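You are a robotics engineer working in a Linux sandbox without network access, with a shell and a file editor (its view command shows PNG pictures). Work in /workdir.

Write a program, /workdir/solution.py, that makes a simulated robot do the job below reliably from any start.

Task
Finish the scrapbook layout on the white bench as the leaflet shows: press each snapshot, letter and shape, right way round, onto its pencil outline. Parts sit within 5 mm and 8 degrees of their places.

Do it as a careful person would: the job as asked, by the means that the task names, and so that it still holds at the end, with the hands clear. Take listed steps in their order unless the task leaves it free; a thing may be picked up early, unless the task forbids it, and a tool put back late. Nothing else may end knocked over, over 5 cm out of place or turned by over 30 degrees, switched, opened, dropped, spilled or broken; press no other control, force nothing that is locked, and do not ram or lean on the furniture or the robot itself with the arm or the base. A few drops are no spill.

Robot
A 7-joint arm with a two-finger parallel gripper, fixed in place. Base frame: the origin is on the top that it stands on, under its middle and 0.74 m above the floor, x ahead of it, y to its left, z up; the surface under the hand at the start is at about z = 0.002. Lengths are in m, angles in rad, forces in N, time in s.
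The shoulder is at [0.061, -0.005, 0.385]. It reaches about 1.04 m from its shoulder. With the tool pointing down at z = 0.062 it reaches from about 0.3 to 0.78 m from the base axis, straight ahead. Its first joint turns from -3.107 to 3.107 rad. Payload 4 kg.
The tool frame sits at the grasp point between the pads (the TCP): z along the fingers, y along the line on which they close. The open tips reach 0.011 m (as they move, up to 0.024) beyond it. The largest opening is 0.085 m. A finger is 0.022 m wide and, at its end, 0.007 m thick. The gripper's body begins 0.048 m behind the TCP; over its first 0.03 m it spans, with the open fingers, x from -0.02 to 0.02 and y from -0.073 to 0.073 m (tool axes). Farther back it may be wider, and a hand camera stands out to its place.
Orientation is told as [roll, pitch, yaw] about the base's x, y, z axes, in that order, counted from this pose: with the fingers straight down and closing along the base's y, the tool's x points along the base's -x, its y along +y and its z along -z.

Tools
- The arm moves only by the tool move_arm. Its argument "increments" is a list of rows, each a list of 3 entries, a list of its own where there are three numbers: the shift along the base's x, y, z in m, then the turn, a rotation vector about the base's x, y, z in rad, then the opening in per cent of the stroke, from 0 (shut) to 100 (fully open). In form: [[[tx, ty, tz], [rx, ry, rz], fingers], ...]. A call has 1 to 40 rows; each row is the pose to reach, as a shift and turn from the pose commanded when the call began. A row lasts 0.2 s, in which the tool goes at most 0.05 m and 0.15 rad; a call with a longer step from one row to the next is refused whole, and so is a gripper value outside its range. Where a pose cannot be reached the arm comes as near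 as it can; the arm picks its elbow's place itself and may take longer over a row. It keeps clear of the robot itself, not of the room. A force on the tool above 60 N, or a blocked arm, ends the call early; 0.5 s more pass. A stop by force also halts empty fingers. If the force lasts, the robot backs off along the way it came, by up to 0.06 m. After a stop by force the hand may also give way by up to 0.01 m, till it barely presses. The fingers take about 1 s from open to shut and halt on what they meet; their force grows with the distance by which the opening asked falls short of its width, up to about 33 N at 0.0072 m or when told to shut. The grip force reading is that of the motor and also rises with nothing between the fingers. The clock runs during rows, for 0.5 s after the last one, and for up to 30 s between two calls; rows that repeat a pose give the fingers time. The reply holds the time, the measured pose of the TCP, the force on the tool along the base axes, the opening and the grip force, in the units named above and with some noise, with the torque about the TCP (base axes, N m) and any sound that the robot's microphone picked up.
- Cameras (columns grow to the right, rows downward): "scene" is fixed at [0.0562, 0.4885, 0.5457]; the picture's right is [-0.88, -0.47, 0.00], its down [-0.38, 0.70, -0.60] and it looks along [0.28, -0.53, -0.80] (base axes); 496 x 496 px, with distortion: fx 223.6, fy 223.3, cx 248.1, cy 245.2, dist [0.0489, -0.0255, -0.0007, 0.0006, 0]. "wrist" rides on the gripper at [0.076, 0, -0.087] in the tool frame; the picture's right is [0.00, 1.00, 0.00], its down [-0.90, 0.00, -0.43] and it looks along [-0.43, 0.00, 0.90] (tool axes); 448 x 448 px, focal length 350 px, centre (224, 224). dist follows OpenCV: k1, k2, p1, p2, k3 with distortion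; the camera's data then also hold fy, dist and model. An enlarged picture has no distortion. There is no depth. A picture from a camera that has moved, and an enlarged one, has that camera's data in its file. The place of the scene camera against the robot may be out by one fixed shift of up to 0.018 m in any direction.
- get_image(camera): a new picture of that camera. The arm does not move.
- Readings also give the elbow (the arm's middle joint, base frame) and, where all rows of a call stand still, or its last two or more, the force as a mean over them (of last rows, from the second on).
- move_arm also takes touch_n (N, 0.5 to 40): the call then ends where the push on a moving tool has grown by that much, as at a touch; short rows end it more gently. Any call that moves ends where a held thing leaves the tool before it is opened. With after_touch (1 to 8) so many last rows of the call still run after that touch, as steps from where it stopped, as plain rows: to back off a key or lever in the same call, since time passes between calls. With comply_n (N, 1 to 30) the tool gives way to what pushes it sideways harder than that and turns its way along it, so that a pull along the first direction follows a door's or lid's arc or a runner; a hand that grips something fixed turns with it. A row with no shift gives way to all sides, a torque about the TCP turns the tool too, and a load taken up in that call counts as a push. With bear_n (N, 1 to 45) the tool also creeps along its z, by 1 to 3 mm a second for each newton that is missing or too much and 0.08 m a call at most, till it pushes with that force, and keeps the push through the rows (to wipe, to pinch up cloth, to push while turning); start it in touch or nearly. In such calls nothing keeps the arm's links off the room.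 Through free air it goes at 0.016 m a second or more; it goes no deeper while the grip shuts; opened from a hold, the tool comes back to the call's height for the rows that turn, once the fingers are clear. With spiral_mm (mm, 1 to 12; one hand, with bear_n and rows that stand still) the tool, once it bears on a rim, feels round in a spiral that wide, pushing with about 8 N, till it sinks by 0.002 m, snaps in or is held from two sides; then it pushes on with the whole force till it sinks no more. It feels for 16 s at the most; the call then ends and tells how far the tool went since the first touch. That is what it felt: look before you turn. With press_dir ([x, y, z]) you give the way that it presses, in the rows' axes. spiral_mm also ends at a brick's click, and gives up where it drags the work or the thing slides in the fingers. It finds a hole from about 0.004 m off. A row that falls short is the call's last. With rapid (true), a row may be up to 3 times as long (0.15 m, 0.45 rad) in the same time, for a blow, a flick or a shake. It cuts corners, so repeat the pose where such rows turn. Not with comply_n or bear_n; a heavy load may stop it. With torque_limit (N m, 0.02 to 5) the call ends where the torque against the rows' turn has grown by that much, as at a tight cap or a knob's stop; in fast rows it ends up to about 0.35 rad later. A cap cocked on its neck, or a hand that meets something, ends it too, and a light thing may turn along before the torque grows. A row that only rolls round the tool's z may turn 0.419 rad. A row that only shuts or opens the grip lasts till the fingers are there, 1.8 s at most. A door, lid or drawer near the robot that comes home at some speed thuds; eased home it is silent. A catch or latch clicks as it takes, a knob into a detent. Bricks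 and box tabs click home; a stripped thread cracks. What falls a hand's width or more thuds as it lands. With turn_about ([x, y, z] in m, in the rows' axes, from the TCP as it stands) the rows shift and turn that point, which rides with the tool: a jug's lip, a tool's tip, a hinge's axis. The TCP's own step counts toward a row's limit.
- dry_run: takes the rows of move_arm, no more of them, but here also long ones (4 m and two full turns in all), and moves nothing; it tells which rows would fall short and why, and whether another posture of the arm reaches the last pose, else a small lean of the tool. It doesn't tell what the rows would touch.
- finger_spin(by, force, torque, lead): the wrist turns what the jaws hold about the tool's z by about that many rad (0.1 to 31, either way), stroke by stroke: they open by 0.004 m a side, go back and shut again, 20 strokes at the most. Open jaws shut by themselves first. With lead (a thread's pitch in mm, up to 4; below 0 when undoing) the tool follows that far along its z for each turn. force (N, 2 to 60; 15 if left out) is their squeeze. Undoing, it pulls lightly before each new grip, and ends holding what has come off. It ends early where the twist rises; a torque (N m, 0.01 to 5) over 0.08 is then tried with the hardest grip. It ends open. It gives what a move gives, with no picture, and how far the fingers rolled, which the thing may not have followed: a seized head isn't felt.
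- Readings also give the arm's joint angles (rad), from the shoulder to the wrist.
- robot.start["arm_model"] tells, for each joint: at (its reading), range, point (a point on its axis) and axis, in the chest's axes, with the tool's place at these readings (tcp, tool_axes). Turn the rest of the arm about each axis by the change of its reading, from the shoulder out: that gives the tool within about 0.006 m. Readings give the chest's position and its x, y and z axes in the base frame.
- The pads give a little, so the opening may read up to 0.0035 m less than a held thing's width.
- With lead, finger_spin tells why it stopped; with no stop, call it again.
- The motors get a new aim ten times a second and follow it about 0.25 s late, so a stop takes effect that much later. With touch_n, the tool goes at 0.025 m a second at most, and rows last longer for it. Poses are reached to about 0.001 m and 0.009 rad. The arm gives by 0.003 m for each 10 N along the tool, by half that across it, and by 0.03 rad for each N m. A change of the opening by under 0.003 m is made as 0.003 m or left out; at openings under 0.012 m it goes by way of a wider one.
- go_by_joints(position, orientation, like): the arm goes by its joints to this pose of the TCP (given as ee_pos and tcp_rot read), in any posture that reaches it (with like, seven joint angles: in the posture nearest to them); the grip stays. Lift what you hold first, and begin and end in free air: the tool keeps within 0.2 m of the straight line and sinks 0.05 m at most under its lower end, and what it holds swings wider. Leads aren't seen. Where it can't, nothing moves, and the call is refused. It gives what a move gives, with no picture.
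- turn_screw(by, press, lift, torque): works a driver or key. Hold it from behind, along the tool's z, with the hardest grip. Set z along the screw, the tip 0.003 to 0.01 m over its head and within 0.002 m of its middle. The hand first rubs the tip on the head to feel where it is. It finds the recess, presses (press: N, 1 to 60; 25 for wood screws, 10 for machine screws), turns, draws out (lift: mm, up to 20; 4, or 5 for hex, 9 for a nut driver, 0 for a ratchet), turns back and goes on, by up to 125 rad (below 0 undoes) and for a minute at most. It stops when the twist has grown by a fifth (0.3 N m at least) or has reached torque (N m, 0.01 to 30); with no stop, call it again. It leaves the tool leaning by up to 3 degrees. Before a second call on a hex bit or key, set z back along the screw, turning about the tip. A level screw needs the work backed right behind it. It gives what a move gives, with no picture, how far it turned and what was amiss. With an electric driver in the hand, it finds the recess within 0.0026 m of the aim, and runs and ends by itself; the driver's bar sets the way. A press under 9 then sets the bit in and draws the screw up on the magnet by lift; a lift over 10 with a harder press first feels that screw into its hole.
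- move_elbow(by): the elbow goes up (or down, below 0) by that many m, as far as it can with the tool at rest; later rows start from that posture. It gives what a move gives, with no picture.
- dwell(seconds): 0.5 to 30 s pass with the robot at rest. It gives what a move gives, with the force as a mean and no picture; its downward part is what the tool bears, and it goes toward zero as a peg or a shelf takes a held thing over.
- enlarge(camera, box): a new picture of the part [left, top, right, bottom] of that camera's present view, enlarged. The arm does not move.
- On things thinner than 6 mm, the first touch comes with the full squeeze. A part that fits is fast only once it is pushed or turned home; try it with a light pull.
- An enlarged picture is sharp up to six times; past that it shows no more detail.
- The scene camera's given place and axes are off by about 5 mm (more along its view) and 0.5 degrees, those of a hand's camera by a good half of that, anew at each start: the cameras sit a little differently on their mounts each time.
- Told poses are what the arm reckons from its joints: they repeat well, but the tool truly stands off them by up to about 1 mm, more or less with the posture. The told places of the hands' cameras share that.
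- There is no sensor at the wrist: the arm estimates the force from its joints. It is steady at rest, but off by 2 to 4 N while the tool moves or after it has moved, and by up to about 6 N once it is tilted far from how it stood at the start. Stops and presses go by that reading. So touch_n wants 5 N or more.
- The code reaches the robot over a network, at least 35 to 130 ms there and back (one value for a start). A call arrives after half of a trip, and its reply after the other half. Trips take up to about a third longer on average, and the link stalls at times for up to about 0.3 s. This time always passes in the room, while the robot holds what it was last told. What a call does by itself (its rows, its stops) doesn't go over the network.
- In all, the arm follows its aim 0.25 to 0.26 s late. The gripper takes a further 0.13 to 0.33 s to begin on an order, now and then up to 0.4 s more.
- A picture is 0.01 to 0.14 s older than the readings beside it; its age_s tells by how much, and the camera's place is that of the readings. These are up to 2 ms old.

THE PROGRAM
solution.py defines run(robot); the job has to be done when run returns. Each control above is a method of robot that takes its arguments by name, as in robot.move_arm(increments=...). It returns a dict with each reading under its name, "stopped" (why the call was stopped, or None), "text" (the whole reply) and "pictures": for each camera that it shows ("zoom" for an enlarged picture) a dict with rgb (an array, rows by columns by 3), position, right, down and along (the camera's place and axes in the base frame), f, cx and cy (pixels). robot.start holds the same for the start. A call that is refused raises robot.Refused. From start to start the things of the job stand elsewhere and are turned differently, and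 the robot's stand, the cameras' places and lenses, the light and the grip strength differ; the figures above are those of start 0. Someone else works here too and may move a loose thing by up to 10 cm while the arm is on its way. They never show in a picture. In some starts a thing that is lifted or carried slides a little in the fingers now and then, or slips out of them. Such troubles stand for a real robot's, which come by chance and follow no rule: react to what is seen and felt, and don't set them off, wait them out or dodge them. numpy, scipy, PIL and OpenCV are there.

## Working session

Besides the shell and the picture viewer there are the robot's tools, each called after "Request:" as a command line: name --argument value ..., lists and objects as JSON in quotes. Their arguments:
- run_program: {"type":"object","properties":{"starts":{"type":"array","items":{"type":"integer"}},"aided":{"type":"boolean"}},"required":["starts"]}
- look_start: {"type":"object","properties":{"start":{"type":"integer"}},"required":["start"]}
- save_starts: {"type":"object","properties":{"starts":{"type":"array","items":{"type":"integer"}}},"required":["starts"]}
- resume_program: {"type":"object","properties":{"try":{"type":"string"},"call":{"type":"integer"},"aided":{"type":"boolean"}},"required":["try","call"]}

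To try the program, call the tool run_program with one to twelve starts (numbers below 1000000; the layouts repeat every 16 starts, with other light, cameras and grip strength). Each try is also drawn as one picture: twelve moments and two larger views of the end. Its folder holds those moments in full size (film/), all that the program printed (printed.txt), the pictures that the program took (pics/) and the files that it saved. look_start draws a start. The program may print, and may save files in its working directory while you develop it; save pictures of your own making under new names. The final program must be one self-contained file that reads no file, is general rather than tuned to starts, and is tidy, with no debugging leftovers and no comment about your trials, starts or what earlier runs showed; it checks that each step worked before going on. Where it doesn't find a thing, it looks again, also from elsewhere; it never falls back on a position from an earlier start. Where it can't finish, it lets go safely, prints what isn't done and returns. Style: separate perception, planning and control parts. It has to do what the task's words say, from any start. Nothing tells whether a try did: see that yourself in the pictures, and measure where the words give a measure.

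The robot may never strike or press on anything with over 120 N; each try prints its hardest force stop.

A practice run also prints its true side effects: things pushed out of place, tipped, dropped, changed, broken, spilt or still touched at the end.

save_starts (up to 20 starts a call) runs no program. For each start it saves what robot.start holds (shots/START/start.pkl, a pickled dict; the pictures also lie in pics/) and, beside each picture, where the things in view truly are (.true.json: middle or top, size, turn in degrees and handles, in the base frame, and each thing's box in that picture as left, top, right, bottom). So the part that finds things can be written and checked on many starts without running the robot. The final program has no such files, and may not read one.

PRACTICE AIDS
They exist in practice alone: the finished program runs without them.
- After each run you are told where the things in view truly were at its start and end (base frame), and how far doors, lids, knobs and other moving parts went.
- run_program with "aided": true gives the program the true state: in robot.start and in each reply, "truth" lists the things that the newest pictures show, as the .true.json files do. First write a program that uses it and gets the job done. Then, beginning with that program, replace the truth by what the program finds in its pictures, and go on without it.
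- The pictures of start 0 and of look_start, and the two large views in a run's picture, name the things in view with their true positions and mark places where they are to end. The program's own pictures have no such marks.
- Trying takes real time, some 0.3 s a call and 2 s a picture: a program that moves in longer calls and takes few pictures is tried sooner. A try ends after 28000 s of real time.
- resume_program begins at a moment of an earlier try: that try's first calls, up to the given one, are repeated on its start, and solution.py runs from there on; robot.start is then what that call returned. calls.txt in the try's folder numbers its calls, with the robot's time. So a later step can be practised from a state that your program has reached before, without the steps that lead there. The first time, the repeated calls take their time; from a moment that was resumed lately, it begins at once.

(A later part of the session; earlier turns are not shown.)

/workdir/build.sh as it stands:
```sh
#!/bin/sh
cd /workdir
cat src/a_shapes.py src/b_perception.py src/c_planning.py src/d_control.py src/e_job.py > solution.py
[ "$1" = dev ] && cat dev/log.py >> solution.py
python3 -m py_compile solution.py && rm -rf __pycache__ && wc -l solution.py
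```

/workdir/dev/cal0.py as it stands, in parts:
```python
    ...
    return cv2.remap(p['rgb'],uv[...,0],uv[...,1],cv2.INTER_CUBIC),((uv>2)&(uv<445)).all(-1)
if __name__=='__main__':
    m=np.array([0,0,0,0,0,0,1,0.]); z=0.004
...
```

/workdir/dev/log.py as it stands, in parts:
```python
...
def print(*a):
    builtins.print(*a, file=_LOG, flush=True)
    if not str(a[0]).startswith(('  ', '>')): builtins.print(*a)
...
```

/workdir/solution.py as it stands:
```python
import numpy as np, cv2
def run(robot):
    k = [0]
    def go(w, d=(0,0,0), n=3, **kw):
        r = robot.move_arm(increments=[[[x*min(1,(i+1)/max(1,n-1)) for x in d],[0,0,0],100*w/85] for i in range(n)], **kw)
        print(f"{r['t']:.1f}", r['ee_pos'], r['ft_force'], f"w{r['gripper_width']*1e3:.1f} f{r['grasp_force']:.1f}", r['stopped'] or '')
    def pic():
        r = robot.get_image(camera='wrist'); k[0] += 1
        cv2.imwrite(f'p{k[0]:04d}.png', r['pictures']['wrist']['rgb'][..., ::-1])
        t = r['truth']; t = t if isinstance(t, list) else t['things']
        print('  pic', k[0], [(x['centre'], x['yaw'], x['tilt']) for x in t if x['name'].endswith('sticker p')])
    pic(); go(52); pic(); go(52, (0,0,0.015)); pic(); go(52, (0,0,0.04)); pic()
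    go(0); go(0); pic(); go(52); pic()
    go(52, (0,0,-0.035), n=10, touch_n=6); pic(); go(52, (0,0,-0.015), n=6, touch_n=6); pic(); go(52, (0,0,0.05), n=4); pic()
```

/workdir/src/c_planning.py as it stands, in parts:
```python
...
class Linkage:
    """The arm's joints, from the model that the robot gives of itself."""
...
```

```bash
cd /workdir && cat src/b_perception.py && cat dev/log.py dev/lg.sh dev/show.py && ls runs
```

```text
# ======================================================================================
# Perception
# ======================================================================================

Sighting = namedtuple("Sighting", "pose likeness edge_share")
Trace = namedtuple("Trace", "view points normals pixels tried")

# The entries of a pose that a fit may change: the thing slides where it rests, lies level at some height, or is loose.
SLIDING, LEVEL, LOOSE = [0, 1, 3], [0, 1, 2, 3], [0, 1, 2, 3, 4, 5]
POSE_UNITS = np.diag([MM, MM, MM, 0.02, 0.02, 0.02])


def camera_axes(picture):
    return Rotation.from_matrix(np.column_stack([picture["right"], picture["down"], picture["along"]])).as_matrix()


class View:
    """A picture with its camera, which sits at `mount` (a shift and a turn) from the point `anchor`."""

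    def __init__(self, picture, anchor, mount=np.zeros(6)):
        self.rgb = picture["rgb"].astype(np.float32)
        self.told_axes = camera_axes(picture)
        self.anchor = np.array(anchor, float)
        self.focal = np.array([picture["f"], picture.get("fy", picture["f"])])
        self.middle = np.array([picture["cx"], picture["cy"]]) - 0.5
        self.radial = picture.get("dist", (0, 0))[:2]
        self.set_mount(mount)

    def set_mount(self, mount):
        self.position = self.anchor + self.told_axes @ mount[:3]
        self.axes = self.told_axes @ Rotation.from_rotvec(mount[3:]).as_matrix()

    def project(self, points):
        """The pixels (column, row) of points; those far out of view land off the picture."""
        local = (points - self.position) @ self.axes
        plane = local[..., :2] / np.maximum(local[..., 2:], MM)
        square = np.minimum((plane ** 2).sum(axis=-1, keepdims=True), 2.5)
        plane = plane * (1 + self.radial[0] * square + self.radial[1] * square ** 2)
        return np.clip(plane * self.focal + self.middle, -1e4, 1e4)

    def on_face(self, pixels, pose):
        """Where the rays of pixels meet a flat thing, as (u, v) on it; for pictures without distortion."""
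        axes = axes_of(pose)
        origin = (self.position - pose[:3]) @ axes
        rays = np.column_stack([(pixels - self.middle) / self.focal, np.ones(len(pixels))]) @ self.axes.T @ axes
        return origin[:2] - origin[2] * rays[:, :2] / rays[:, 2:]

    def holds(self, pixels):
        return ((pixels >= 1) & (pixels <= np.array(self.rgb.shape[1::-1]) - 2)).all(axis=-1)

    def pixel_size(self, point):
        return np.linalg.norm(point[:3] - self.position) / self.focal[0]

    def from_above(self, pose, half, cell):
        """The plane round a pose as if seen from straight above, and which cells the picture covers."""
        ticks = cell * np.arange(-round(half / cell), round(half / cell) + 1)
        pixels = self.project(to_base(pose, np.dstack(np.meshgrid(ticks, ticks)))).astype(np.float32)
        smooth = cv2.GaussianBlur(self.rgb, (0, 0), max(0.4, 0.4 * cell / self.pixel_size(pose)))
        return cv2.remap(smooth, pixels, None, cv2.INTER_LINEAR, borderMode=cv2.BORDER_REPLICATE), self.holds(pixels)


def stencil(rings, angle, half, cell):
    """An area, turned by an angle, drawn on the grid of `View.from_above`."""
    fine, size = 4, 2 * round(half / cell) + 1
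    canvas = np.zeros((fine * size, fine * size), np.uint8)
    rings = [np.round(16 * (fine * (turned(ring, angle) / cell + size / 2) - 0.5)).astype(np.int32) for ring in rings]
    cv2.fillPoly(canvas, rings, 255, shift=4)
    return cv2.resize(canvas, (size, size), interpolation=cv2.INTER_AREA).astype(np.float32) / 255


def correlation(grey, patch, angle, half, cell):
    """How well a patch matches a tinted plan at each cell.  Faint matches count for less."""
    weight = stencil(patch.region, angle, half, cell)
    weight /= weight.sum()
    pattern = cv2.GaussianBlur(stencil(patch.bright, angle, half, cell), (0, 0), 0.7)
    pattern -= (weight * pattern).sum()
    pattern /= np.sqrt((weight * pattern ** 2).sum())
    spread = cv2.filter2D(grey * grey, -1, weight) - cv2.filter2D(grey, -1, weight) ** 2
    return cv2.filter2D(grey, -1, weight * pattern) / np.sqrt(np.maximum(spread, 0) + 8.0 ** 2)


def search(view, figure, centre, span, cell, count=3):
    """The likeliest poses of a figure within `span` of a point, as (score, pose), the best first."""
    radius = figure.radius
    frame = level_pose(centre, 0.0)
    plan, covered = view.from_above(frame, span + radius, cell)
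    greys = [patch.tint(plan) for patch in figure.patches]
    period = TURN / figure.symmetry
    steps = 2 * int(np.ceil(period * radius / (5 * max(cell, MM))))
    best, best_angle = np.full(covered.shape, -1.0), np.zeros(covered.shape)
    for angle in period * np.arange(steps) / steps:
        score = np.mean([correlation(grey, patch, angle, radius, cell)
                         for grey, patch in zip(greys, figure.patches)], axis=0)
        best_angle[score > best] = angle
        best = np.maximum(best, score)
    rows, columns = cell * (np.indices(best.shape) - len(best) // 2)
    best[~covered | (np.maximum(abs(rows), abs(columns)) > span)] = -1
    found = []
    for _ in range(count):
        peak = np.unravel_index(best.argmax(), best.shape)
        found.append((best[peak], level_pose(frame[:3] + [columns[peak], rows[peak], 0], best_angle[peak])))
        best[np.hypot(rows - rows[peak], columns - columns[peak]) < radius / 2] = -1
    return found


def likeness(view, figure, pose, cell):
    """How well the picture matches a figure at just this pose; 1 is perfect."""
    plan, _ = view.from_above(pose, figure.radius, cell)
    middle = len(plan) // 2
    return np.mean([correlation(patch.tint(plan), patch, 0.0, figure.radius, cell)[middle, middle]
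                    for patch in figure.patches])


def trace(view, edges, pose, reach):
    """Look across each edge of a model, within `reach`, for where the picture has it."""
    blur = max(view.pixel_size(pose), reach / 8)
    step = blur / 2
    offsets = step * np.arange(-np.ceil(reach / step) - 4, np.ceil(reach / step) + 5)
    pixels = view.project(to_base(pose, edges.points[:, None] + offsets[:, None] * edges.normals[:, None]))
    tried = view.holds(pixels).all(axis=1)
    grey = cv2.GaussianBlur(edges.tint(view.rgb), (0, 0), 0.7)
    profiles = map_coordinates(grey, [pixels[..., 1], pixels[..., 0]], order=1, mode="nearest")
    response = -gaussian_filter1d(profiles, 2.0, axis=1, order=2 if edges.is_line else 1, mode="nearest")
    index = (response * (1 - 0.5 * (offsets / reach) ** 2) * (abs(offsets) <= reach))[:, 1:-1].argmax(axis=1) + 1
    before, peak, after = (response[np.arange(len(index)), index + k] for k in (-1, 0, 1))
    found = tried & (peak >= np.maximum(before, after) * 0.97) & (peak > max(0.3, 0.2 * np.percentile(peak, 75)))
    shift = offsets[index] + step * np.clip((after - before) / (2 * (2 * peak - before - after) + 1e-6), -1, 1)
    seen = view.project(to_base(pose, edges.points + shift[:, None] * edges.normals))
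    return Trace(view, edges.points[found], edges.normals[found], seen[found], tried.sum())


def traces_of(view, figure, pose, reach):
    return [trace(view, edges, pose, reach) for edges in figure.edges]


def misfit(traces, pose):
    """How far each traced edge lies from the model's, along its normal."""
    return np.concatenate([((t.view.on_face(t.pixels, pose) - t.points) * t.normals).sum(axis=1) for t in traces])


def edge_share(traces, pose, tolerance):
    return (abs(misfit(traces, pose)) < tolerance).sum() / max(1, sum(t.tried for t in traces))


def solve(traces, guess, free, tolerance):
    """The pose near a guess at which the model's edges lie on the traced ones."""
    def residuals(steps):
        return np.append(misfit(traces, guess + steps @ POSE_UNITS[free]) / tolerance, 0.1 * steps)
    return guess + least_squares(residuals, np.zeros(len(free)), loss="cauchy", ftol=1e-5).x @ POSE_UNITS[free]


def fit(view, figure, pose, reaches, free):
    """Refine a pose until the figure's edges lie on the picture's; also the share of them that do."""
    for reach in reaches:
        traces = traces_of(view, figure, pose, reach)
        if sum(len(t.points) for t in traces) < 12:
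            return pose, 0.0
        pose = solve(traces, pose, free, reach / 5)
    return pose, edge_share(traces, pose, max(0.5 * MM, view.pixel_size(pose)))


def best_sighting(view, part, guess, span, free):
    """The best fit of a part near a guess.  Of poses that look the same, it is the one nearest the guess."""
    _, rough = search(view, part, guess, span, part.radius / 25, count=1)[0]
    sightings = []
    for flip in (0, np.pi) if part.symmetry == 1 else (0,):
        start = np.array([*rough[:3], rough[3] + flip, *guess[4:]])
        pose, share = fit(view, part, start, (3 * MM, 1.5 * MM, 0.8 * MM), free)
        pose[3] = guess[3] + wrapped(pose[3] - guess[3], TURN / part.symmetry)
        sightings.append(Sighting(pose, likeness(view, part, pose, 0.5 * MM), share))
    return max(sightings, key=lambda s: s.likeness + 0.005 * np.cos(s.pose[3] - guess[3]))


def measure_part(view, part, guess, span, free):
    """The part's exact pose near a guess, or None if it is not there."""
    seen = best_sighting(view, part, guess, span, free)
    if seen.likeness < 0.7 or seen.likeness + seen.edge_share < 1.3 or abs(seen.pose[2] - guess[2]) > 0.04:
        return None
    if part in LETTERS and seen.likeness < 0.92:
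        rivals = (best_sighting(view, other, seen.pose, 5 * MM, free) for other in LETTERS if other is not part)
        if any(rival.likeness > seen.likeness for rival in rivals):
            return None
    return seen.pose


def triangulate(part, glimpses):
    """A part's pose with its true height and tilt, from pairs of a view and the pose that it suggests."""
    traces = [t for view, pose in glimpses for t in traces_of(view, part, pose, MM)]
    _, first = glimpses[0]
    return solve(traces, solve(traces, level_pose(first, first[3]), LEVEL, 3 * MM), LOOSE, 0.4 * MM)


def fit_sheet(view, guess, free):
    return fit(view, SHEET, guess, (10 * MM, 4 * MM, 2 * MM), free)


def measure_sheet(view, guess, span):
    """The sheet's pose near a guess, or None if its band and outlines are not to be seen there."""
    _, rough = search(view, SHEET, guess, span, 4 * MM, count=1)[0]
    fits = [fit_sheet(view, level_pose(rough, rough[3] + flip), LEVEL) for flip in (0, np.pi)]
    pose, share = max(fits, key=lambda result: result[1])
    return pose if share > 0.5 else None


def calibrate(views, seen, height, mount):
    """The pose of the sheet, which lies at a known height, and the hand camera's true mount.

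    Also the largest share of its edges that a picture then fails to show in their places.
    The edges of one picture all share the error of the arm, so together they count as a dozen measurements.
    """
    groups = []
    for view in views:
        own, _ = fit_sheet(view, seen, LOOSE)
        traces = traces_of(view, SHEET, own, 1.5 * MM)
        sound = abs(misfit(traces, own)) < 0.7 * MM
        groups.append((traces, sound * np.sqrt(12 / max(sound.sum(), 12)) / (0.4 * MM)))
    doubt = np.array([0.02, 0.02, 0.1] + [3 * MM, 3 * MM, 8 * MM] + [0.005] * 3)

    def unpack(steps):
        x, y, yaw, *new_mount = np.append(seen[SLIDING], mount) + steps * doubt
        for view in views:
            view.set_mount(new_mount)
        return level_pose([x, y, height], yaw), np.array(new_mount)

    def residuals(steps):
        sheet, _ = unpack(steps)
        return np.concatenate([steps] + [misfit(traces, sheet) * weights for traces, weights in groups])

    sheet, mount = unpack(least_squares(residuals, np.zeros(len(doubt))).x)
    return sheet, mount, max(1 - edge_share(traces, sheet, 1.5 * MM) for traces, _ in groups)


# ---- development logging ----
import pickle, time, traceback
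np.set_printoptions(precision=4, suppress=True, linewidth=220)
_TRUTH = {}
import builtins
_LOG = open('log.txt', 'w')
_CUR = [None]
def print(*a):
    builtins.print(*a, file=_LOG, flush=True)
    if not str(a[0]).startswith(('  ', '>')): builtins.print(*a)
class _Spy:
    def __init__(s, robot):
        s._r = robot; s.start = robot.start; s.Refused = robot.Refused; s.n = 0; s.last = None; s.store = []
    def __getattr__(s, name):
        f = getattr(s._r, name)
        def call(**kw):
            s.n += 1
            try: r = f(**kw)
            except s.Refused as e:
                print(f'  REFUSED #{s.n} {name} {kw if name == "go_by_joints" else ""} {e}'); raise
            t = r.get('truth'); tr = ''
            if t:
                for x in (t if isinstance(t, list) else t['things']):
                    o = _TRUTH.get(x['name'])
                    if o and np.linalg.norm(np.subtract(o['centre'], x['centre'])) > 0.0025 and (_CUR[0] is None or _true(_CUR[0]) is not o):
                        print('  TRUTH moved', x['name'], o['centre'], o['yaw'], '->', x['centre'], x['yaw'], x['tilt'])
                    _TRUTH[x['name']] = x
            if name in ('move_arm', 'go_by_joints'):
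                s.last = {k: r[k] for k in ('ee_pos', 'tcp_rot', 'gripper_width')}
                extra = [x for x in r['text'].split('\n') if not x.startswith(('t:','ee_pos','tcp_rot','ft_force','torque','gripper_w','grasp_f','joint','elbow','chest','stopped in row','mean force'))]
                print(f"  #{s.n} t{r['t']} " + (f"n{len(kw['increments'])}{'T' if 'touch_n' in kw else ''}" if name == 'move_arm' else 'J%.2f' % abs(np.subtract(kw['like'], r['joint angles'])).max()), r['ee_pos'], r['tcp_rot'], 'F', r['ft_force'], 'w', r['gripper_width'], r['grasp_force'], 'q', np.round(r['joint angles'], 2).tolist(), 'el', round(r['elbow'][2], 2), (r['stopped'] or '')[:70], extra or '', 'T' if t else '')
            elif name == 'dry_run':
                if 'every row is in reach' not in r['text']: print(f'  #{s.n} dry', len(kw['increments']), r['text'][:400])
            else:
                s.store.append((s.n, name, {c: {k: v for k, v in p.items() if k != 'rgb'} for c, p in r['pictures'].items()}, s.last)); print(f'  #{s.n} pic {name}'); cv2.imwrite(f'p{s.n:04d}.png', list(r['pictures'].values())[0]['rgb'][..., ::-1])
            return r
        return call
def _true(part):
    n = part.name.lower()
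    key = 'foam sticker ' + n[-1] if n.startswith('letter') else n.split()[0] + ' framed' if 'snapshot' in n else 'foam ' + n
    for k, t in _TRUTH.items():
        if k.endswith(key) or k.startswith(key): return t
_bs = best_sighting
def _err(part, pose):
    t = _true(part)
    if not t: return ''
    return 'err ' + str(np.round([1e3*(pose[0]-t['centre'][0]), 1e3*(pose[1]-t['centre'][1]), 1e3*(pose[2]-t['foot_top_z'][1]), np.degrees(wrapped(pose[3]-np.radians(t['yaw'])))], 1)) + f" tilt {t['tilt']}"
def best_sighting(view, part, guess, span, free):
    s = _bs(view, part, guess, span, free)
    print(f'    sight{len(free)} {part.name} {s.pose} like {s.likeness:.2f} share {s.edge_share:.2f} dguess', np.round((s.pose-guess)[:4]*[1e3,1e3,1e3,57.3],1), _err(part, s.pose))
    return s
_tri = triangulate
def triangulate(part, glimpses):
    p = _tri(part, glimpses); print(f'    triang {part.name} {p} tiltdeg {np.degrees(np.linalg.norm(p[4:])):.1f}', _err(part, p)); return p
_cal = calibrate
def calibrate(*a):
    r = _cal(*a); print('    calibrate', a[1], a[2], '->', r[0], 'mount', np.round(r[1], 6).tolist(), r[2]); return r
def _wrap(name):
    f = getattr(Job, name)
    def g(self, *a, **k):
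        if name in ('approach',): _CUR[0] = None
        if name in ('grasp',): _CUR[0] = a[0]
        print('>', name, *[getattr(x, 'name', None) or (f'grip {np.degrees(x.grip.angle):.0f} twist {x.twist:.2f} lean {x.lean} tip {x.tip*1e3:.1f}' if isinstance(x, Hold) else '') for x in a])
        return f(self, *a, **k)
    setattr(Job, name, g)
for _n in ('find_sheet', 'survey', 'review', 'lay', 'put_aside', 'approach', 'grasp', 'carry', 'press', 'let_go', 'withdraw'): _wrap(_n)
_run = run
def run(robot):
    spy = _Spy(robot); t = time.time()
    try: _run(spy)
    except Exception: print(traceback.format_exc())
    print('real', round(time.time() - t), 'cpu', round(time.process_time()), 'calls', spy.n)
    pickle.dump(spy.store, open('store.pkl', 'wb'))
#!/bin/sh
# lg.sh run from to : compact log lines
sed -n "$2,$3p" runs/$1/log.txt | sed -E 's/ +T$//; s/the commanded pose is.*//; s/, /,/g; s/ +/ /g' | cut -c1-${4:-190}
import sys,numpy as np
from PIL import Image
ims=[np.array(Image.open(f'{sys.argv[1]}/p{int(n):04d}.png').convert('RGB').resize((448,448))) for n in sys.argv[2:]]
while len(ims)%3 and len(ims)>3: ims.append(np.zeros_like(ims[0]))
Image.fromarray(np.vstack([np.hstack(ims[i:i+3]) for i in range(0,len(ims),3)])).save('v/a.png')
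002_start3
003_start0
004_start0
005_start0
006_start0
007_start0
008_start0
009_start0
010_start1
010_start3
010_start9
011_start1
011_start2
011_start3
011_start4
011_start5
011_start6
012_start1
013_start1
```

```bash
cd /workdir && ./build.sh && cat > dev/t7.py <<'EOF'
import sys, re, pickle, numpy as np
sys.path.insert(0, '/workdir')
from solution import *
np.set_printoptions(precision=3, suppress=True, linewidth=200)
st = pickle.load(open('shots/5/start.pkl', 'rb'))
L = Linkage(st)
print(L.points, L.axes, L.at, L.limits)
def joints(q):
    pts = []
    for j in range(7):
        p = L.points[j]
        for k in reversed(range(j)):
            p = Rotation.from_rotvec((q[k]-L.at[k])*L.axes[k]).apply(p-L.points[k])+L.points[k]
        pts.append(p)
    return np.array(pts)
rows = []
for run in ('011_start5','011_start6','011_start3','011_start1','010_start9'):
    for line in open(f'runs/{run}/log.txt'):
        m = re.match(r'\s+#(\d+) t\S+ (\S+) (\[.*?\]) (\[.*?\]) F (\[.*?\]) w .* q (\[.*?\]) el (\S+)', line)
        if m:
            rows.append((run, int(m[1]), m[2], eval(m[3]), eval(m[4]), eval(m[5]), eval(m[6]), float(m[7])))
pickle.dump(rows, open('dev/rows.pkl','wb'))
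print(len(rows))
for run, n, kind, p, r, F, q, el in rows:
    if run == '011_start5':
        J = joints(q)
        if J[3][1] < -0.27:
            S, E, W = J[1], J[3], J[5]
            ax = (W-S)/np.linalg.norm(W-S); up = np.array([0,0,1.])-ax*ax[2]; up/=np.linalg.norm(up)
            e = E-S
            print(n, kind, p, r, 'E', E, 'W', W, 'sw %.2f' % np.arctan2(e@np.cross(ax,up), e@up), q, F)
EOF
python3 dev/t7.py | cut -c1-230 | head -70
```

```text
1375 solution.py
[[ 0.06  -0.     0.256]
 [ 0.057 -0.005  0.385]
 [ 0.18  -0.085  0.536]
 [ 0.305 -0.154  0.69 ]
 [ 0.462 -0.038  0.619]
 [ 0.543  0.019  0.58 ]
 [ 0.543  0.019  0.412]] [[ 0.     0.     1.   ]
 [ 0.507  0.862  0.   ]
 [-0.6    0.353 -0.717]
 [-0.256  0.765  0.591]
 [-0.763 -0.535  0.363]
 [-0.575  0.819 -0.   ]
 [-0.     0.     1.   ]] [-0.532  0.771 -1.012  1.562  0.687  1.199  2.529] [[-3.054 -2.199 -3.054  0.035 -3.054 -2.042 -3.054]
 [ 3.054  2.199  3.054  2.531  3.054  2.042  3.054]]
1874
305 n17 [0.2134, 0.0327, 0.055] [0.002, 0.698, -1.541] E [ 0.19  -0.374  0.528] W [ 0.218 -0.168  0.292] sw 0.55 [-1.22, 1.23, -0.51, 2.5, 0.99, 0.09, 1.48] [2.2, 2.4, -0.4]
306 n3 [0.2135, 0.0328, 0.0549] [0.003, 0.7, -1.541] E [ 0.19  -0.375  0.524] W [ 0.218 -0.167  0.29 ] sw 0.56 [-1.22, 1.24, -0.51, 2.5, 0.99, 0.09, 1.48] [2.3, 2.3, -0.3]
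307 n2 [0.2135, 0.0328, 0.0549] [0.003, 0.7, -1.541] E [ 0.19  -0.375  0.524] W [ 0.218 -0.167  0.29 ] sw 0.56 [-1.22, 1.24, -0.51, 2.5, 0.99, 0.09, 1.48] [2.4, 2.3, -0.3]
```

```bash
cd /workdir && cat > dev/t8.py <<'EOF'
exec(open('dev/t7.py').read().split('rows = []')[0].replace('print(L.points, L.axes, L.at, L.limits)',''))
rows = pickle.load(open('dev/rows.pkl','rb'))
def info(q):
    J = joints(q); S, E, W = J[1], J[3], J[5]
    ax = (W-S)/np.linalg.norm(W-S); up = np.array([0,0,1.])-ax*ax[2]; up/=np.linalg.norm(up)
    e = E-S
    return E, W, np.arctan2(e@np.cross(ax,up), e@up), np.linalg.norm(W-S), np.linalg.norm(E-S), np.linalg.norm(W-E)
if __name__ == '__main__':
    for run, n, kind, p, r, F, q, el in rows:
        if run == '011_start5' and 288 <= n <= 325:
            E, W, sw, d, a, b = info(q)
            print(n, kind, p, r[1:], 'E', E, 'W', W, 'sw %.2f d %.3f' % (sw, d), q)
    print(a, b)
    import collections
    for run in sorted({r[0] for r in rows}):
        sws = np.array([info(r[6])[2] for r in rows if r[0]==run and r[2][0]=='n'])
        swj = np.array([info(r[6])[2] for r in rows if r[0]==run and r[2][0]=='J'])
        Es = np.array([info(r[6])[0] for r in rows if r[0]==run])
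        print(run, np.percentile(sws,[0,5,25,50,75,95,100]), np.percentile(swj,[0,50,100]), 'Emin', Es.min(0), 'Emax', Es.max(0))
EOF
python3 dev/t8.py | cut -c1-200
```

```text
296 J0.04 [0.3176, 0.3032, 0.0757] [0.698, -1.571] E [ 0.439 -0.041  0.564] W [0.319 0.103 0.311] sw 0.61 d 0.291 [-0.09, 1.14, -0.62, 2.37, 0.32, -0.43, 1.11]
297 n2 [0.319, 0.3031, 0.0757] [0.7, -1.571] E [ 0.439 -0.041  0.564] W [0.319 0.103 0.311] sw 0.61 d 0.291 [-0.09, 1.14, -0.62, 2.37, 0.32, -0.43, 1.11]
300 n4 [0.318, 0.3378, 0.05] [0.698, -1.571] E [0.451 0.005 0.541] W [0.32  0.139 0.288] sw 0.61 d 0.313 [0.03, 1.2, -0.6, 2.3, 0.27, -0.48, 1.1]
301 n6T [0.3183, 0.3378, 0.0333] [0.7, -1.571] E [0.458 0.009 0.521] W [0.32 0.14 0.27] sw 0.62 d 0.319 [0.04, 1.25, -0.58, 2.28, 0.29, -0.51, 1.11]
302 n3 [0.3185, 0.3378, 0.0336] [0.7, -1.562] E [0.458 0.009 0.521] W [0.32 0.14 0.27] sw 0.62 d 0.319 [0.04, 1.25, -0.58, 2.28, 0.3, -0.5, 1.11]
303 n3 [0.3185, 0.3378, 0.0336] [0.7, -1.562] E [0.458 0.009 0.521] W [0.32 0.14 0.27] sw 0.62 d 0.319 [0.04, 1.25, -0.58, 2.28, 0.3, -0.5, 1.11]
304 n4 [0.3181, 0.3377, 0.0535] [0.7, -1.564] E [0.449 0.009 0.545] W [0.317 0.14  0.291] sw 0.61 d 0.310 [0.04, 1.19, -0.6, 2.31, 0.28, -0.49, 1.09]
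305 n17 [0.2134, 0.0327, 0.055] [0.698, -1.541] E [ 0.19  -0.374  0.528] W [ 0.218 -0.168  0.292] sw 0.55 d 0.250 [-1.22, 1.23, -0.51, 2.5, 0.99, 0.09, 1.48]
306 n3 [0.2135, 0.0328, 0.0549] [0.7, -1.541] E [ 0.19  -0.375  0.524] W [ 0.218 -0.167  0.29 ] sw 0.56 d 0.250 [-1.22, 1.24, -0.51, 2.5, 0.99, 0.09, 1.48]
307 n2 [0.2135, 0.0328, 0.0549] [0.7, -1.541] E [ 0.19  -0.375  0.524] W [ 0.218 -0.167  0.29 ] sw 0.56 d 0.250 [-1.22, 1.24, -0.51, 2.5, 0.99, 0.09, 1.48]
308 n18 [0.318, 0.3376, 0.0546] [0.698, -1.562] E [0.446 0.017 0.552] W [0.319 0.138 0.291] sw 0.57 d 0.310 [0.06, 1.17, -0.56, 2.31, 0.36, -0.49, 0.99]
310 n3 [0.318, 0.3375, 0.0427] [0.698, -1.562] E [0.45  0.021 0.54 ] W [0.318 0.138 0.28 ] sw 0.56 d 0.313 [0.07, 1.2, -0.54, 2.3, 0.37, -0.51, 1.0]
311 n5T [0.3177, 0.3374, 0.0325] [0.698, -1.562] E [0.456 0.017 0.525] W [0.317 0.138 0.27 ] sw 0.59 d 0.316 [0.06, 1.24, -0.55, 2.29, 0.34, -0.52, 1.05]
312 n3 [0.3177, 0.3373, 0.0324] [0.698, -1.569] E [0.457 0.013 0.525] W [0.322 0.137 0.269] sw 0.59 d 0.319 [0.05, 1.24, -0.55, 2.28, 0.35, -0.51, 1.05]
313 n3 [0.3178, 0.3369, 0.0548] [0.698, -1.569] E [0.448 0.009 0.548] W [0.319 0.137 0.291] sw 0.59 d 0.310 [0.04, 1.18, -0.58, 2.31, 0.33, -0.47, 1.02]
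314 n3 [0.3183, 0.3372, 0.069] [0.698, -1.569] E [0.439 0.008 0.568] W [0.319 0.139 0.308] sw 0.58 d 0.307 [0.04, 1.13, -0.6, 2.32, 0.32, -0.45, 1.0]
315 J0.03 [0.3173, 0.308, 0.2889] [0.298, -1.595] E [0.15  0.051 0.793] W [0.316 0.218 0.584] sw 0.05 d 0.392 [0.57, 0.25, -0.16, 2.05, -0.29, 0.66, 1.04]
316 n2 [0.3166, 0.3078, 0.2877] [0.298, -1.604] E [0.15  0.051 0.793] W [0.314 0.217 0.582] sw 0.05 d 0.389 [0.57, 0.25, -0.16, 2.06, -0.29, 0.65, 1.03]
319 J0.01 [0.3138, 0.1802, 0.242] [0.801, -1.593] E [ 0.234 -0.064  0.762] W [ 0.307 -0.042  0.457] sw 0.10 d 0.262 [-0.32, 0.46, -0.19, 2.47, -1.2, 0.78, 2.81]
320 n2 [0.3134, 0.1818, 0.2421] [0.801, -1.602] E [ 0.235 -0.062  0.762] W [ 0.304 -0.039  0.456] sw 0.10 d 0.258 [-0.31, 0.46, -0.19, 2.48, -1.22, 0.77, 2.82]
323 n3 [0.3134, 0.1818, 0.2421] [0.801, -1.602] E [ 0.235 -0.062  0.762] W [ 0.304 -0.039  0.456] sw 0.10 d 0.258 [-0.31, 0.46, -0.19, 2.48, -1.22, 0.77, 2.82]
324 J0.00 [0.3184, 0.3813, 0.0793] [0.598, 1.574] E [0.208 0.356 0.552] W [0.318 0.555 0.335] sw -0.09 d 0.614 [1.19, 1.16, 0.12, 1.18, 0.15, 1.35, -2.75]
325 n2 [0.3186, 0.3812, 0.079] [0.599, 1.571] E [0.208 0.356 0.552] W [0.318 0.555 0.335] sw -0.09 d 0.614 [1.19, 1.16, 0.12, 1.18, 0.15, 1.35, -2.75]
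0.4207841872384275 0.31450498340169075
010_start9 [-0.369 -0.283  0.019  0.057  0.12   0.62   0.772] [-0.222  0.026  0.719] Emin [ 0.01  -0.405  0.501] Emax [0.451 0.389 0.803]
011_start1 [-0.277 -0.069 -0.022  0.013  0.032  0.113  0.215] [-0.271 -0.003  0.068] Emin [-0.021 -0.205  0.572] Emax [0.392 0.333 0.805]
011_start3 [-0.262 -0.167 -0.063  0.013  0.05   0.093  0.341] [-0.262  0.012  0.341] Emin [ 0.053 -0.321  0.505] Emax [0.451 0.176 0.805]
011_start5 [-0.324 -0.279 -0.019  0.025  0.066  0.183  0.62 ] [-0.269  0.016  0.606] Emin [ 0.031 -0.375  0.492] Emax [0.458 0.38  0.804]
011_start6 [-0.321 -0.252 -0.003  0.033  0.073  0.159  0.625] [-0.277  0.008  0.61 ] Emin [ 0.029 -0.385  0.492] Emax [0.459 0.383 0.805]
```

```bash
cd /workdir && cat dev/x1.py; grep -n "REFUSED" runs/011_start*/log.txt | cut -c1-420 | head -3; grep -n "#9[5-9] \|#10[0-9] \|#11[0-2] " runs/011_start4/log.txt | head -1; awk '/#90 /,/#118 /' runs/011_start4/log.txt | sed -E 's/ +T$//; s/, /,/g; s/ +/ /g' | cut -c1-175
```

```text
import numpy as np, cv2
def run(robot):
    k = [0]
    def go(w, d=(0,0,0), n=3, **kw):
        r = robot.move_arm(increments=[[[x*min(1,(i+1)/max(1,n-1)) for x in d],[0,0,0],100*w/85] for i in range(n)], **kw)
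        print(f"{r['t']:.1f}", r['ee_pos'], r['ft_force'], f"w{r['gripper_width']*1e3:.1f} f{r['grasp_force']:.1f}", r['stopped'] or '')
    def pic():
        r = robot.get_image(camera='wrist'); k[0] += 1
        cv2.imwrite(f'p{k[0]:04d}.png', r['pictures']['wrist']['rgb'][..., ::-1])
        t = r['truth']; t = t if isinstance(t, list) else t['things']
        print('  pic', k[0], [(x['centre'], x['yaw'], x['tilt']) for x in t if x['name'].endswith('sticker p')])
    pic(); go(52); pic(); go(52, (0,0,0.015)); pic(); go(52, (0,0,0.04)); pic()
    go(0); go(0); pic(); go(52); pic()
    go(52, (0,0,-0.035), n=10, touch_n=6); pic(); go(52, (0,0,-0.015), n=6, touch_n=6); pic(); go(52, (0,0,0.05), n=4); pic()
runs/011_start1/log.txt:505:REFUSED #299 go_by_joints {'position': [0.17492183580910517, 0.3573923873520922, 0.28801149554613137], 'orientation': [-1.7947592560130232e-05, 0.29975024774693027, -2.800000000996355], 'like': [1.579498105768927, 0.22522739717078313, 0.12039561874564968, 2.081623247039129, 0.3652507723983289, 0.7373659657543528, -1.3820170114153811]} it found no way there; nothing moved
runs/011_start1/log.txt:665:REFUSED #378 go_by_joints {'position': [0.17492183580910517, 0.3573923873520922, 0.28801149554613137], 'orientation': [-1.7947592560130232e-05, 0.29975024774693027, -2.800000000996355], 'like': [1.579498105768927, 0.22522739717078313, 0.12039561874564968, 2.081623247039129, 0.3652507723983289, 0.7373659657543528, -1.3820170114153811]} it found no way there; nothing moved
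runs/011_start1/log.txt:825:REFUSED #457 go_by_joints {'position': [0.17492183580910517, 0.3573923873520922, 0.28801149554613137], 'orientation': [-1.7947592560130232e-05, 0.29975024774693027, -2.800000000996355], 'like': [1.579498105768927, 0.22522739717078313, 0.12039561874564968, 2.081623247039129, 0.3652507723983289, 0.7373659657543528, -1.3820170114153811]} it found no way there; nothing moved
146:  #95 t147.2 n4 [0.2721, -0.1147, 0.0512] [0.002, -0.103, -3.135] F [1.9, 0.1, -1.4] w 0.0561 18.9 q [-0.4, 0.82, 0.06, 2.45, -0.06, -0.03, 0.51] el 0.67   T
```

```bash
cd /workdir && awk '/#170 /,/#192 /' runs/011_start1/log.txt | sed -E 's/ +T$//; s/, /,/g; s/ +/ /g' | cut -c1-175; ls runs/013_start1 runs/012_start1
```

```text
 #170 t237.0 n2 [0.3169,0.5313,0.0854] [0.005,0.004,-1.565] F [1.3,-0.9,-0.2] w 0.0525 0.0 q [1.11,1.01,-0.03,1.3,0.03,0.82,0.44] el 0.61
 #171 pic get_image
 sight3 letter P [ 0.318 0.5262 0.017 4.7118 -0.0095 0.001 ] like 0.98 share 0.95 dguess [ 0.3 0.2 0. -0.1] err [-0. -0.8 -1. -0. ] tilt 0
> grasp letter P grip 90 twist -6.28 lean 0.0 tip -2.0
 #173 t238.6 n3 [0.3184,0.5312,0.0475] [-0.002,0.0,-1.566] F [3.6,0.8,0.4] w 0.0525 0.0 q [1.1,1.08,-0.03,1.28,0.04,0.78,0.44] el 0.58
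 #174 t240.3 n6T [0.3178,0.5315,0.0306] [-0.002,0.0,-1.566] F [1.8,-2.0,-0.1] w 0.0525 0.0 q [1.1,1.11,-0.03,1.28,0.04,0.75,0.44] el 0.57
 #175 t242.1 n3 [0.3177,0.5316,0.0309] [0.0,0.0,-1.574] F [1.5,-0.7,1.4] w 0.0405 17.0 q [1.1,1.11,-0.03,1.28,0.04,0.75,0.43] el 0.57
 #176 t243.3 n3 [0.3177,0.5315,0.0308] [-0.002,0.0,-1.574] F [1.0,-0.8,1.3] w 0.0405 17.8 q [1.1,1.11,-0.03,1.28,0.04,0.75,0.43] el 0.57
> carry letter P grip 90 twist -6.28 lean 0.0 tip -2.0 
 #177 t244.7 n4 [0.3177,0.5313,0.0531] [-0.002,0.0,-1.574] F [0.8,-0.6,1.4] w 0.0405 17.7 q [1.1,1.07,-0.03,1.29,0.04,0.78,0.43] el 0.59
 #178 t248.7 n17 [0.4164,0.1634,0.0527] [0.004,-0.002,-1.566] F [1.9,0.3,-0.2] w 0.0405 17.9 q [0.38,0.84,-0.07,2.05,0.23,0.26,0.92] el 0.67
 #179 pic get_image
 sight3 letter P [0.4163 0.1584 0.0389 4.7235 0. 0. ] like 0.89 share 0.86 dguess [-0.1 0.1 0. 0.7] err [ 0.3 -0.6 -1.1 0.6] tilt 0
 #180 t250.2 n3 [0.4162,0.1631,0.0359] [0.003,-0.002,-1.581] F [1.3,0.3,0.1] w 0.0405 17.8 q [0.39,0.88,-0.06,2.05,0.23,0.22,0.91] el 0.65
 #181 t252.0 n5T [0.4161,0.163,0.0269] [0.001,-0.002,-1.581] F [0.9,1.0,0.0] w 0.0405 17.5 q [0.39,0.91,-0.05,2.04,0.23,0.2,0.91] el 0.64 stopped in row 5: the force on the to
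 #182 t253.2 n3 [0.416,0.1629,0.0268] [0.001,-0.002,-1.581] F [1.0,1.0,-1.0] w 0.0525 0.0 q [0.39,0.91,-0.05,2.04,0.23,0.2,0.91] el 0.64
 #183 t254.4 n3 [0.4162,0.1628,0.0421] [0.003,-0.002,-1.581] F [1.2,-0.1,2.0] w 0.0525 0.2 q [0.38,0.87,-0.06,2.05,0.23,0.23,0.91] el 0.66
 #184 t255.6 n3 [0.4162,0.1631,0.0818] [0.003,-0.002,-1.581] F [1.4,-0.2,1.3] w 0.0525 0.0 q [0.36,0.77,-0.1,2.05,0.22,0.33,0.92] el 0.69
 #185 pic get_image
 sight3 letter P [0.4266 0.1447 0.0109 5.0105 0. 0. ] like 0.16 share 0.19 dguess [ 10.2 -13.6 0. 17.1] err [-11.4 -20.3 -54.1 18.1] tilt 89
> survey 
 #186 t258.8 J0.01 [0.4152,0.1217,0.2883] [0.004,0.298,-1.597] F [2.4,0.4,-0.5] w 0.0525 0.1 q [-0.03,0.28,-0.14,2.0,-0.35,0.84,1.67] el 0.79
 #187 t259.8 n2 [0.4154,0.1202,0.2878] [-0.004,0.305,-1.599] F [2.8,0.2,-0.3] w 0.0852 0.0 q [-0.04,0.29,-0.14,2.0,-0.35,0.85,1.68] el 0.79
 #188 pic get_image
 #189 pic enlarge
 sight6 letter P [0.5115 0.0728 0.0168 3.5864 0.0066 0.3372] like 0.65 share 0.23 dguess [ -1. 2.6 2.9 -64.5] err [ 56.5 -59.2 -267.2 -62.5] tilt 89
 #190 pic enlarge
 sight6 letter P [ 0.5149 0.0386 0.026 6.6134 -0.0834 0.0937] like 0.54 share 0.22 dguess [ -4.2 4.1 12.2 109. ] err [ 60.9 -93.4 -258. 110.9] tilt 89
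 #191 t262.0 n2 [0.409,0.1329,0.2879] [-0.004,0.304,-1.599] F [3.4,-1.1,0.4] w 0.0852 0.0 q [-0.01,0.28,-0.15,2.01,-0.35,0.84,1.65] el 0.79
 #192 pic get_image
runs/012_start1:
calls.txt
film
film.png
printed.txt
solution.py

runs/013_start1:
calls.txt
film
film.png
p0001.png
p0002.png
p0003.png
p0004.png
p0005.png
p0006.png
p0007.png
p0008.png
p0009.png
pics
printed.txt
solution.py
```

```bash
cd /workdir && cat > dev/x2.py <<'EOF'
import numpy as np, cv2
def run(robot):
    k = [0]
    def go(w, d=(0,0,0), n=3, **kw):
        r = robot.move_arm(increments=[[[x*min(1,(i+1)/max(1,n-1)) for x in d],[0,0,0],100*w/85] for i in range(n)], **kw)
        print(f"{r['t']:.1f}", r['ee_pos'], r['ft_force'], f"w{r['gripper_width']*1e3:.1f} f{r['grasp_force']:.1f}", r['stopped'] or '')
    def pic():
        r = robot.get_image(camera='wrist'); k[0] += 1
        cv2.imwrite(f'p{k[0]:04d}.png', r['pictures']['wrist']['rgb'][..., ::-1])
        t = r['truth']; t = t if isinstance(t, list) else t['things']
        print('  pic', k[0], [(x['centre'], x['yaw'], x['tilt']) for x in t if x['name'].endswith('sticker p')])
    pic(); go(52, (-0.1, -0.0, 0), n=6); go(0); go(0); pic(); go(52); pic()
    go(52, (0,0,-0.035), n=10, touch_n=6); pic(); go(52, (0,0,-0.025), n=6, touch_n=6); pic(); go(52, (0,0,0.05), n=4); pic()
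EOF
cp dev/x2.py solution.py; awk '/#92 /,/#125 /' runs/011_start4/log.txt | sed -E 's/ +T$//; s/, /,/g; s/ +/ /g; s/ q \[.*el [0-9.]+//' | cut -c1-175
```

```text
 #92 t142.4 n6T [0.2723,-0.1146,0.0295] [-0.003,-0.103,-3.14] F [1.0,0.2,0.0] w 0.068 0.0
 #93 t144.5 n3 [0.272,-0.1148,0.0298] [-0.005,-0.105,-3.14] F [2.0,0.3,1.1] w 0.0561 18.0
 #94 t145.8 n3 [0.272,-0.1148,0.0298] [-0.005,-0.105,-3.14] F [1.9,0.6,1.1] w 0.0561 18.1
> carry pink snapshot grip 0 twist -7.85 lean -0.1 tip -2.1 
 #95 t147.2 n4 [0.2721,-0.1147,0.0512] [0.002,-0.103,-3.135] F [1.9,0.1,-1.4] w 0.0561 18.9
 #96 t149.1 n11 [0.2965,0.0394,0.0506] [0.007,-0.105,-3.135] F [0.4,-0.6,-1.7] w 0.0513 0.1 stopped in row 7: the held thing left the tool; the commanded pose is
 #97 t150.3 n3 [0.2965,0.0395,0.0506] [-0.002,-0.101,-3.135] F [1.5,-0.2,-1.0] w 0.0513 0.1
 #98 t151.4 n2 [0.2967,0.0397,0.0552] [-0.002,-0.101,-3.135] F [2.8,0.6,-1.6] w 0.0513 0.1
> survey 
 #99 t152.6 n3 [0.2967,0.0395,0.0698] [-0.002,-0.101,-3.135] F [2.0,0.1,-0.9] w 0.0513 0.0
 #100 t155.8 J0.01 [0.2872,0.0398,0.2902] [0.0,0.199,3.088] F [0.3,2.9,0.1] w 0.0513 0.1
 #101 t157.4 n2 [0.2871,0.0398,0.2903] [0.0,0.197,3.079] F [0.2,2.6,0.4] w 0.0851 0.1
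 #102 pic get_image
 #103 pic enlarge
 sight6 pink snapshot [ 0.2833 -0.0297 0.0109 4.7248 -0.0058 -0.0036] like 0.87 share 1.00 dguess [-0.7 -1.6 -3. 0.6] err [-0.7 0.3 0.9 0.7] tilt 0
 #104 t163.7 J0.01 [0.2779,-0.0466,0.2867] [0.003,0.099,1.284] F [1.7,0.9,-1.2] w 0.0851 0.0
 #105 t164.8 n2 [0.2788,-0.0476,0.2868] [-0.005,0.101,1.285] F [1.2,1.2,-0.6] w 0.0851 0.0
 #106 pic get_image
 #107 pic enlarge
 sight6 pink snapshot [ 0.2831 -0.0296 0.0107 4.7244 0.007 0.0044] like 0.88 share 1.00 dguess [-0.2 0.2 -0.2 -0. ] err [-0.9 0.4 0.7 0.7] tilt 0
 triang pink snapshot [ 0.2832 -0.0297 0.011 4.7238 0.0004 0.0004] tiltdeg 0.0 err [-0.8 0.3 1. 0.7] tilt 0
While laying the pink snapshot: stopped in row 7: the held thing left the tool; the commanded pose is now the measured one
> let_go
 #108 t166.7 n3 [0.2788,-0.0476,0.2868] [-0.005,0.101,1.285] F [1.1,0.9,-0.7] w 0.0851 0.1
> lay pink snapshot
> approach pink snapshot 
 #109 t173.7 J0.04 [0.3085,-0.0289,0.0803] [-0.002,-0.101,-3.133] F [2.2,-0.1,-0.6] w 0.0851 0.0
 #110 t174.8 n2 [0.3082,-0.0299,0.0802] [-0.002,-0.1,-3.133] F [1.5,-0.9,-0.8] w 0.0684 0.1
 #111 pic get_image
 sight3 pink snapshot [ 0.2828 -0.0296 0.0099 4.7241 0. 0. ] like 0.86 share 0.85 dguess [-0.4 0.1 0. 0. ] err [-1.2 0.4 -0.1 0.7] tilt 0
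> grasp pink snapshot grip 0 twist -7.85 lean -0.1 tip 0.4
 #113 t176.9 n4 [0.3031,-0.0295,0.04] [-0.002,-0.101,-3.124] F [1.8,-1.0,1.5] w 0.0684 0.0
 #114 t178.6 n5T [0.3029,-0.0296,0.0269] [-0.007,-0.1,-3.122] F [1.5,-1.0,4.7] w 0.0693 1.6
 #115 t179.8 n3 [0.3034,-0.0259,0.0297] [-0.019,-0.096,-3.114] F [1.6,7.3,13.6] w 0.0557 6.5
 #116 t181.0 n3 [0.3032,-0.0262,0.0298] [-0.014,-0.093,-3.116] F [0.2,7.5,13.9] w 0.0561 7.1
> carry pink snapshot grip 0 twist -7.85 lean -0.1 tip 0.4 
 #117 t182.4 n4 [0.3028,-0.0299,0.0485] [0.012,-0.1,-3.126] F [2.6,-1.4,-2.5] w 0.0532 0.0
 #118 t183.7 n3 [0.3026,-0.0298,0.0484] [0.012,-0.102,-3.126] F [2.8,-1.4,-2.7] w 0.0532 0.0
 #119 t184.9 n3 [0.3026,-0.0298,0.0484] [0.012,-0.102,-3.126] F [2.6,-1.5,-2.6] w 0.0532 0.1
 #120 t186.0 n2 [0.3029,-0.0294,0.0544] [0.003,-0.098,-3.126] F [1.8,-0.4,-1.6] w 0.0532 0.0
> survey 
 #121 t187.2 n3 [0.3025,-0.0294,0.0681] [0.003,-0.098,-3.126] F [2.2,-1.4,-1.3] w 0.0532 0.1
 #122 t190.4 J0.03 [0.2928,-0.0281,0.2904] [0.002,0.201,3.082] F [1.8,2.1,0.6] w 0.0532 0.0
 #123 t191.4 n2 [0.2942,-0.0284,0.2905] [0.002,0.201,3.082] F [1.3,0.9,-0.4] w 0.0851 0.0
 #124 pic get_image
 #125 pic enlarge
```

Request:
resume_program --try "011_start1" --call 184 --aided true

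```text
start 1: the program ran to its end; ended at 269 s after 13 calls; force stops 0; side effects: none; picture: runs/014_start1/film.png
truly, at the start (base frame, m): foam sticker c middle [0.318, 0.461, 0.014], turned -90.0 degrees; foam sticker r middle [0.396, 0.527, 0.014], turned -90.0 degrees; foam sticker o middle [0.24, 0.395, 0.014], turned -90.0 degrees; foam sticker p middle [0.318, 0.527, 0.014], turned -90.0 degrees; foam sticker f middle [0.24, 0.527, 0.014], turned -90.0 degrees; foam sticker u middle [0.396, 0.461, 0.014], turned -90.0 degrees; foam sticker n middle [0.318, 0.395, 0.014], turned -90.0 degrees; teal framed snapshot middle [0.39, -0.112, 0.014], turned -90.0 degrees; pink framed snapshot middle [0.27, -0.065, 0.014], turned -90.0 degrees; green framed snapshot middle [0.27, -0.16, 0.014], turned -90.0 degrees; red foam heart middle [0.237, 0.461, 0.014], turned -90.0 degrees; blue foam flower middle [0.396, 0.395, 0.015], turned -90.0 degrees
truly, at the end (base frame, m): foam sticker c middle [0.318, 0.461, 0.014], turned -90.0 degrees; foam sticker r middle [0.396, 0.527, 0.014], turned -90.0 degrees; foam sticker o middle [0.24, 0.395, 0.014], turned -90.0 degrees; foam sticker p middle [0.279, 0.187, 0.013], turned -146.0 degrees; foam sticker f middle [0.24, 0.527, 0.014], turned -90.0 degrees; foam sticker u middle [0.396, 0.461, 0.014], turned -90.0 degrees; foam sticker n middle [0.318, 0.395, 0.014], turned -90.0 degrees; teal framed snapshot middle [0.309, 0.259, 0.007], turned -90.0 degrees; pink framed snapshot middle [0.309, 0.171, 0.007], turned -90.0 degrees; green framed snapshot middle [0.31, 0.082, 0.007], turned -90.0 degrees; red foam heart middle [0.237, 0.461, 0.014], turned -90.0 degrees; blue foam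 flower middle [0.396, 0.395, 0.015], turned -90.0 degrees; pencil marked layout sheet middle [0.31, 0.17, 0.004], turned -90.0 degrees; scrapbook layout leaflet middle [0.589, 0.12, 0.133], turned -90.0 degrees
  pic 1 [([0.438, 0.165, 0.041], -91.0, 89)]
257.4 [0.3167, 0.163, 0.0817] [2.2, 0.1, 1.7] w52.5 f0.1 
259.6 [0.3166, 0.163, 0.0817] [1.0, 0.3, 2.2] w3.6 f38.5 
260.8 [0.3166, 0.163, 0.0817] [1.0, 0.4, 2.2] w3.6 f38.9 
  pic 2 [([0.321, 0.167, 0.037], -86.0, 102)]
262.9 [0.3166, 0.163, 0.0817] [0.9, 0.3, 2.2] w51.9 f0.0 
  pic 3 [([0.279, 0.187, 0.013], -146.0, 0)]
265.6 [0.3169, 0.163, 0.0469] [2.0, 1.5, 0.4] w51.9 f0.1 
  pic 4 [([0.279, 0.187, 0.013], -146.0, 0)]
267.0 [0.3168, 0.1633, 0.0375] [2.6, 0.4, 4.1] w51.9 f0.1 stopped in row 4: the force on the tool changed by as much as was asked; the commanded pose now lies on the row's line, as far along as the tool got
  pic 5 [([0.279, 0.187, 0.013], -146.0, 0)]
268.4 [0.3161, 0.163, 0.0875] [1.8, -0.3, -0.2] w51.9 f0.0 
  pic 6 [([0.279, 0.187, 0.013], -146.0, 0)]
```

```bash
cd /workdir && cat > dev/x3.py <<'EOF'
import numpy as np, cv2
from scipy.spatial.transform import Rotation
def run(robot):
    k = [0]; S = [None]
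    def go(w, d=(0,0,0), n=3, rot=(0,0,0), **kw):
        r = robot.move_arm(increments=[[[x*min(1,(i+1)/max(1,n-1)) for x in d],[x*min(1,(i+1)/max(1,n-1)) for x in rot],100*w/85] for i in range(n)], **kw)
        print(f"{r['t']:.1f}", r['ee_pos'], r['ft_force'], f"w{r['gripper_width']*1e3:.1f} f{r['grasp_force']:.1f}", (r['stopped'] or '')[:60]); S[0] = np.array(r['ee_pos'])
    def pic():
        r = robot.get_image(camera='wrist'); k[0] += 1
        cv2.imwrite(f'p{k[0]:04d}.png', r['pictures']['wrist']['rgb'][..., ::-1])
        t = r['truth']; t = t if isinstance(t, list) else t['things']
        print('  pic', k[0], [(x['name'][:5], x['centre'], x['yaw'], x['tilt']) for x in t if 'snapshot' in x['name']])
    def to(p, w=0, n=8, **kw): go(w, np.array(p) - S[0], n, **kw)
    go(0); pic()
    to([0.2835, -0.0297, 0.045], n=10); pic()
    go(0, (0,0,-0.02), n=8, touch_n=5); go(0); pic()
    go(0, (0,-0.015,0), n=6, bear_n=6); go(0); pic()
    go(0, (0,0,0.02)); pic()
    go(0, (0,0,-0.025), n=8, touch_n=5); go(0, (0,0,-0.001)); pic()
    go(0, (0.0,0.015,0), n=6); pic()
    go(0, (0.03,0.0,0), n=8); pic()
    go(0, (0,0,0.02)); pic()
EOF
cp dev/x3.py solution.py
```

```text
(no output)
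```

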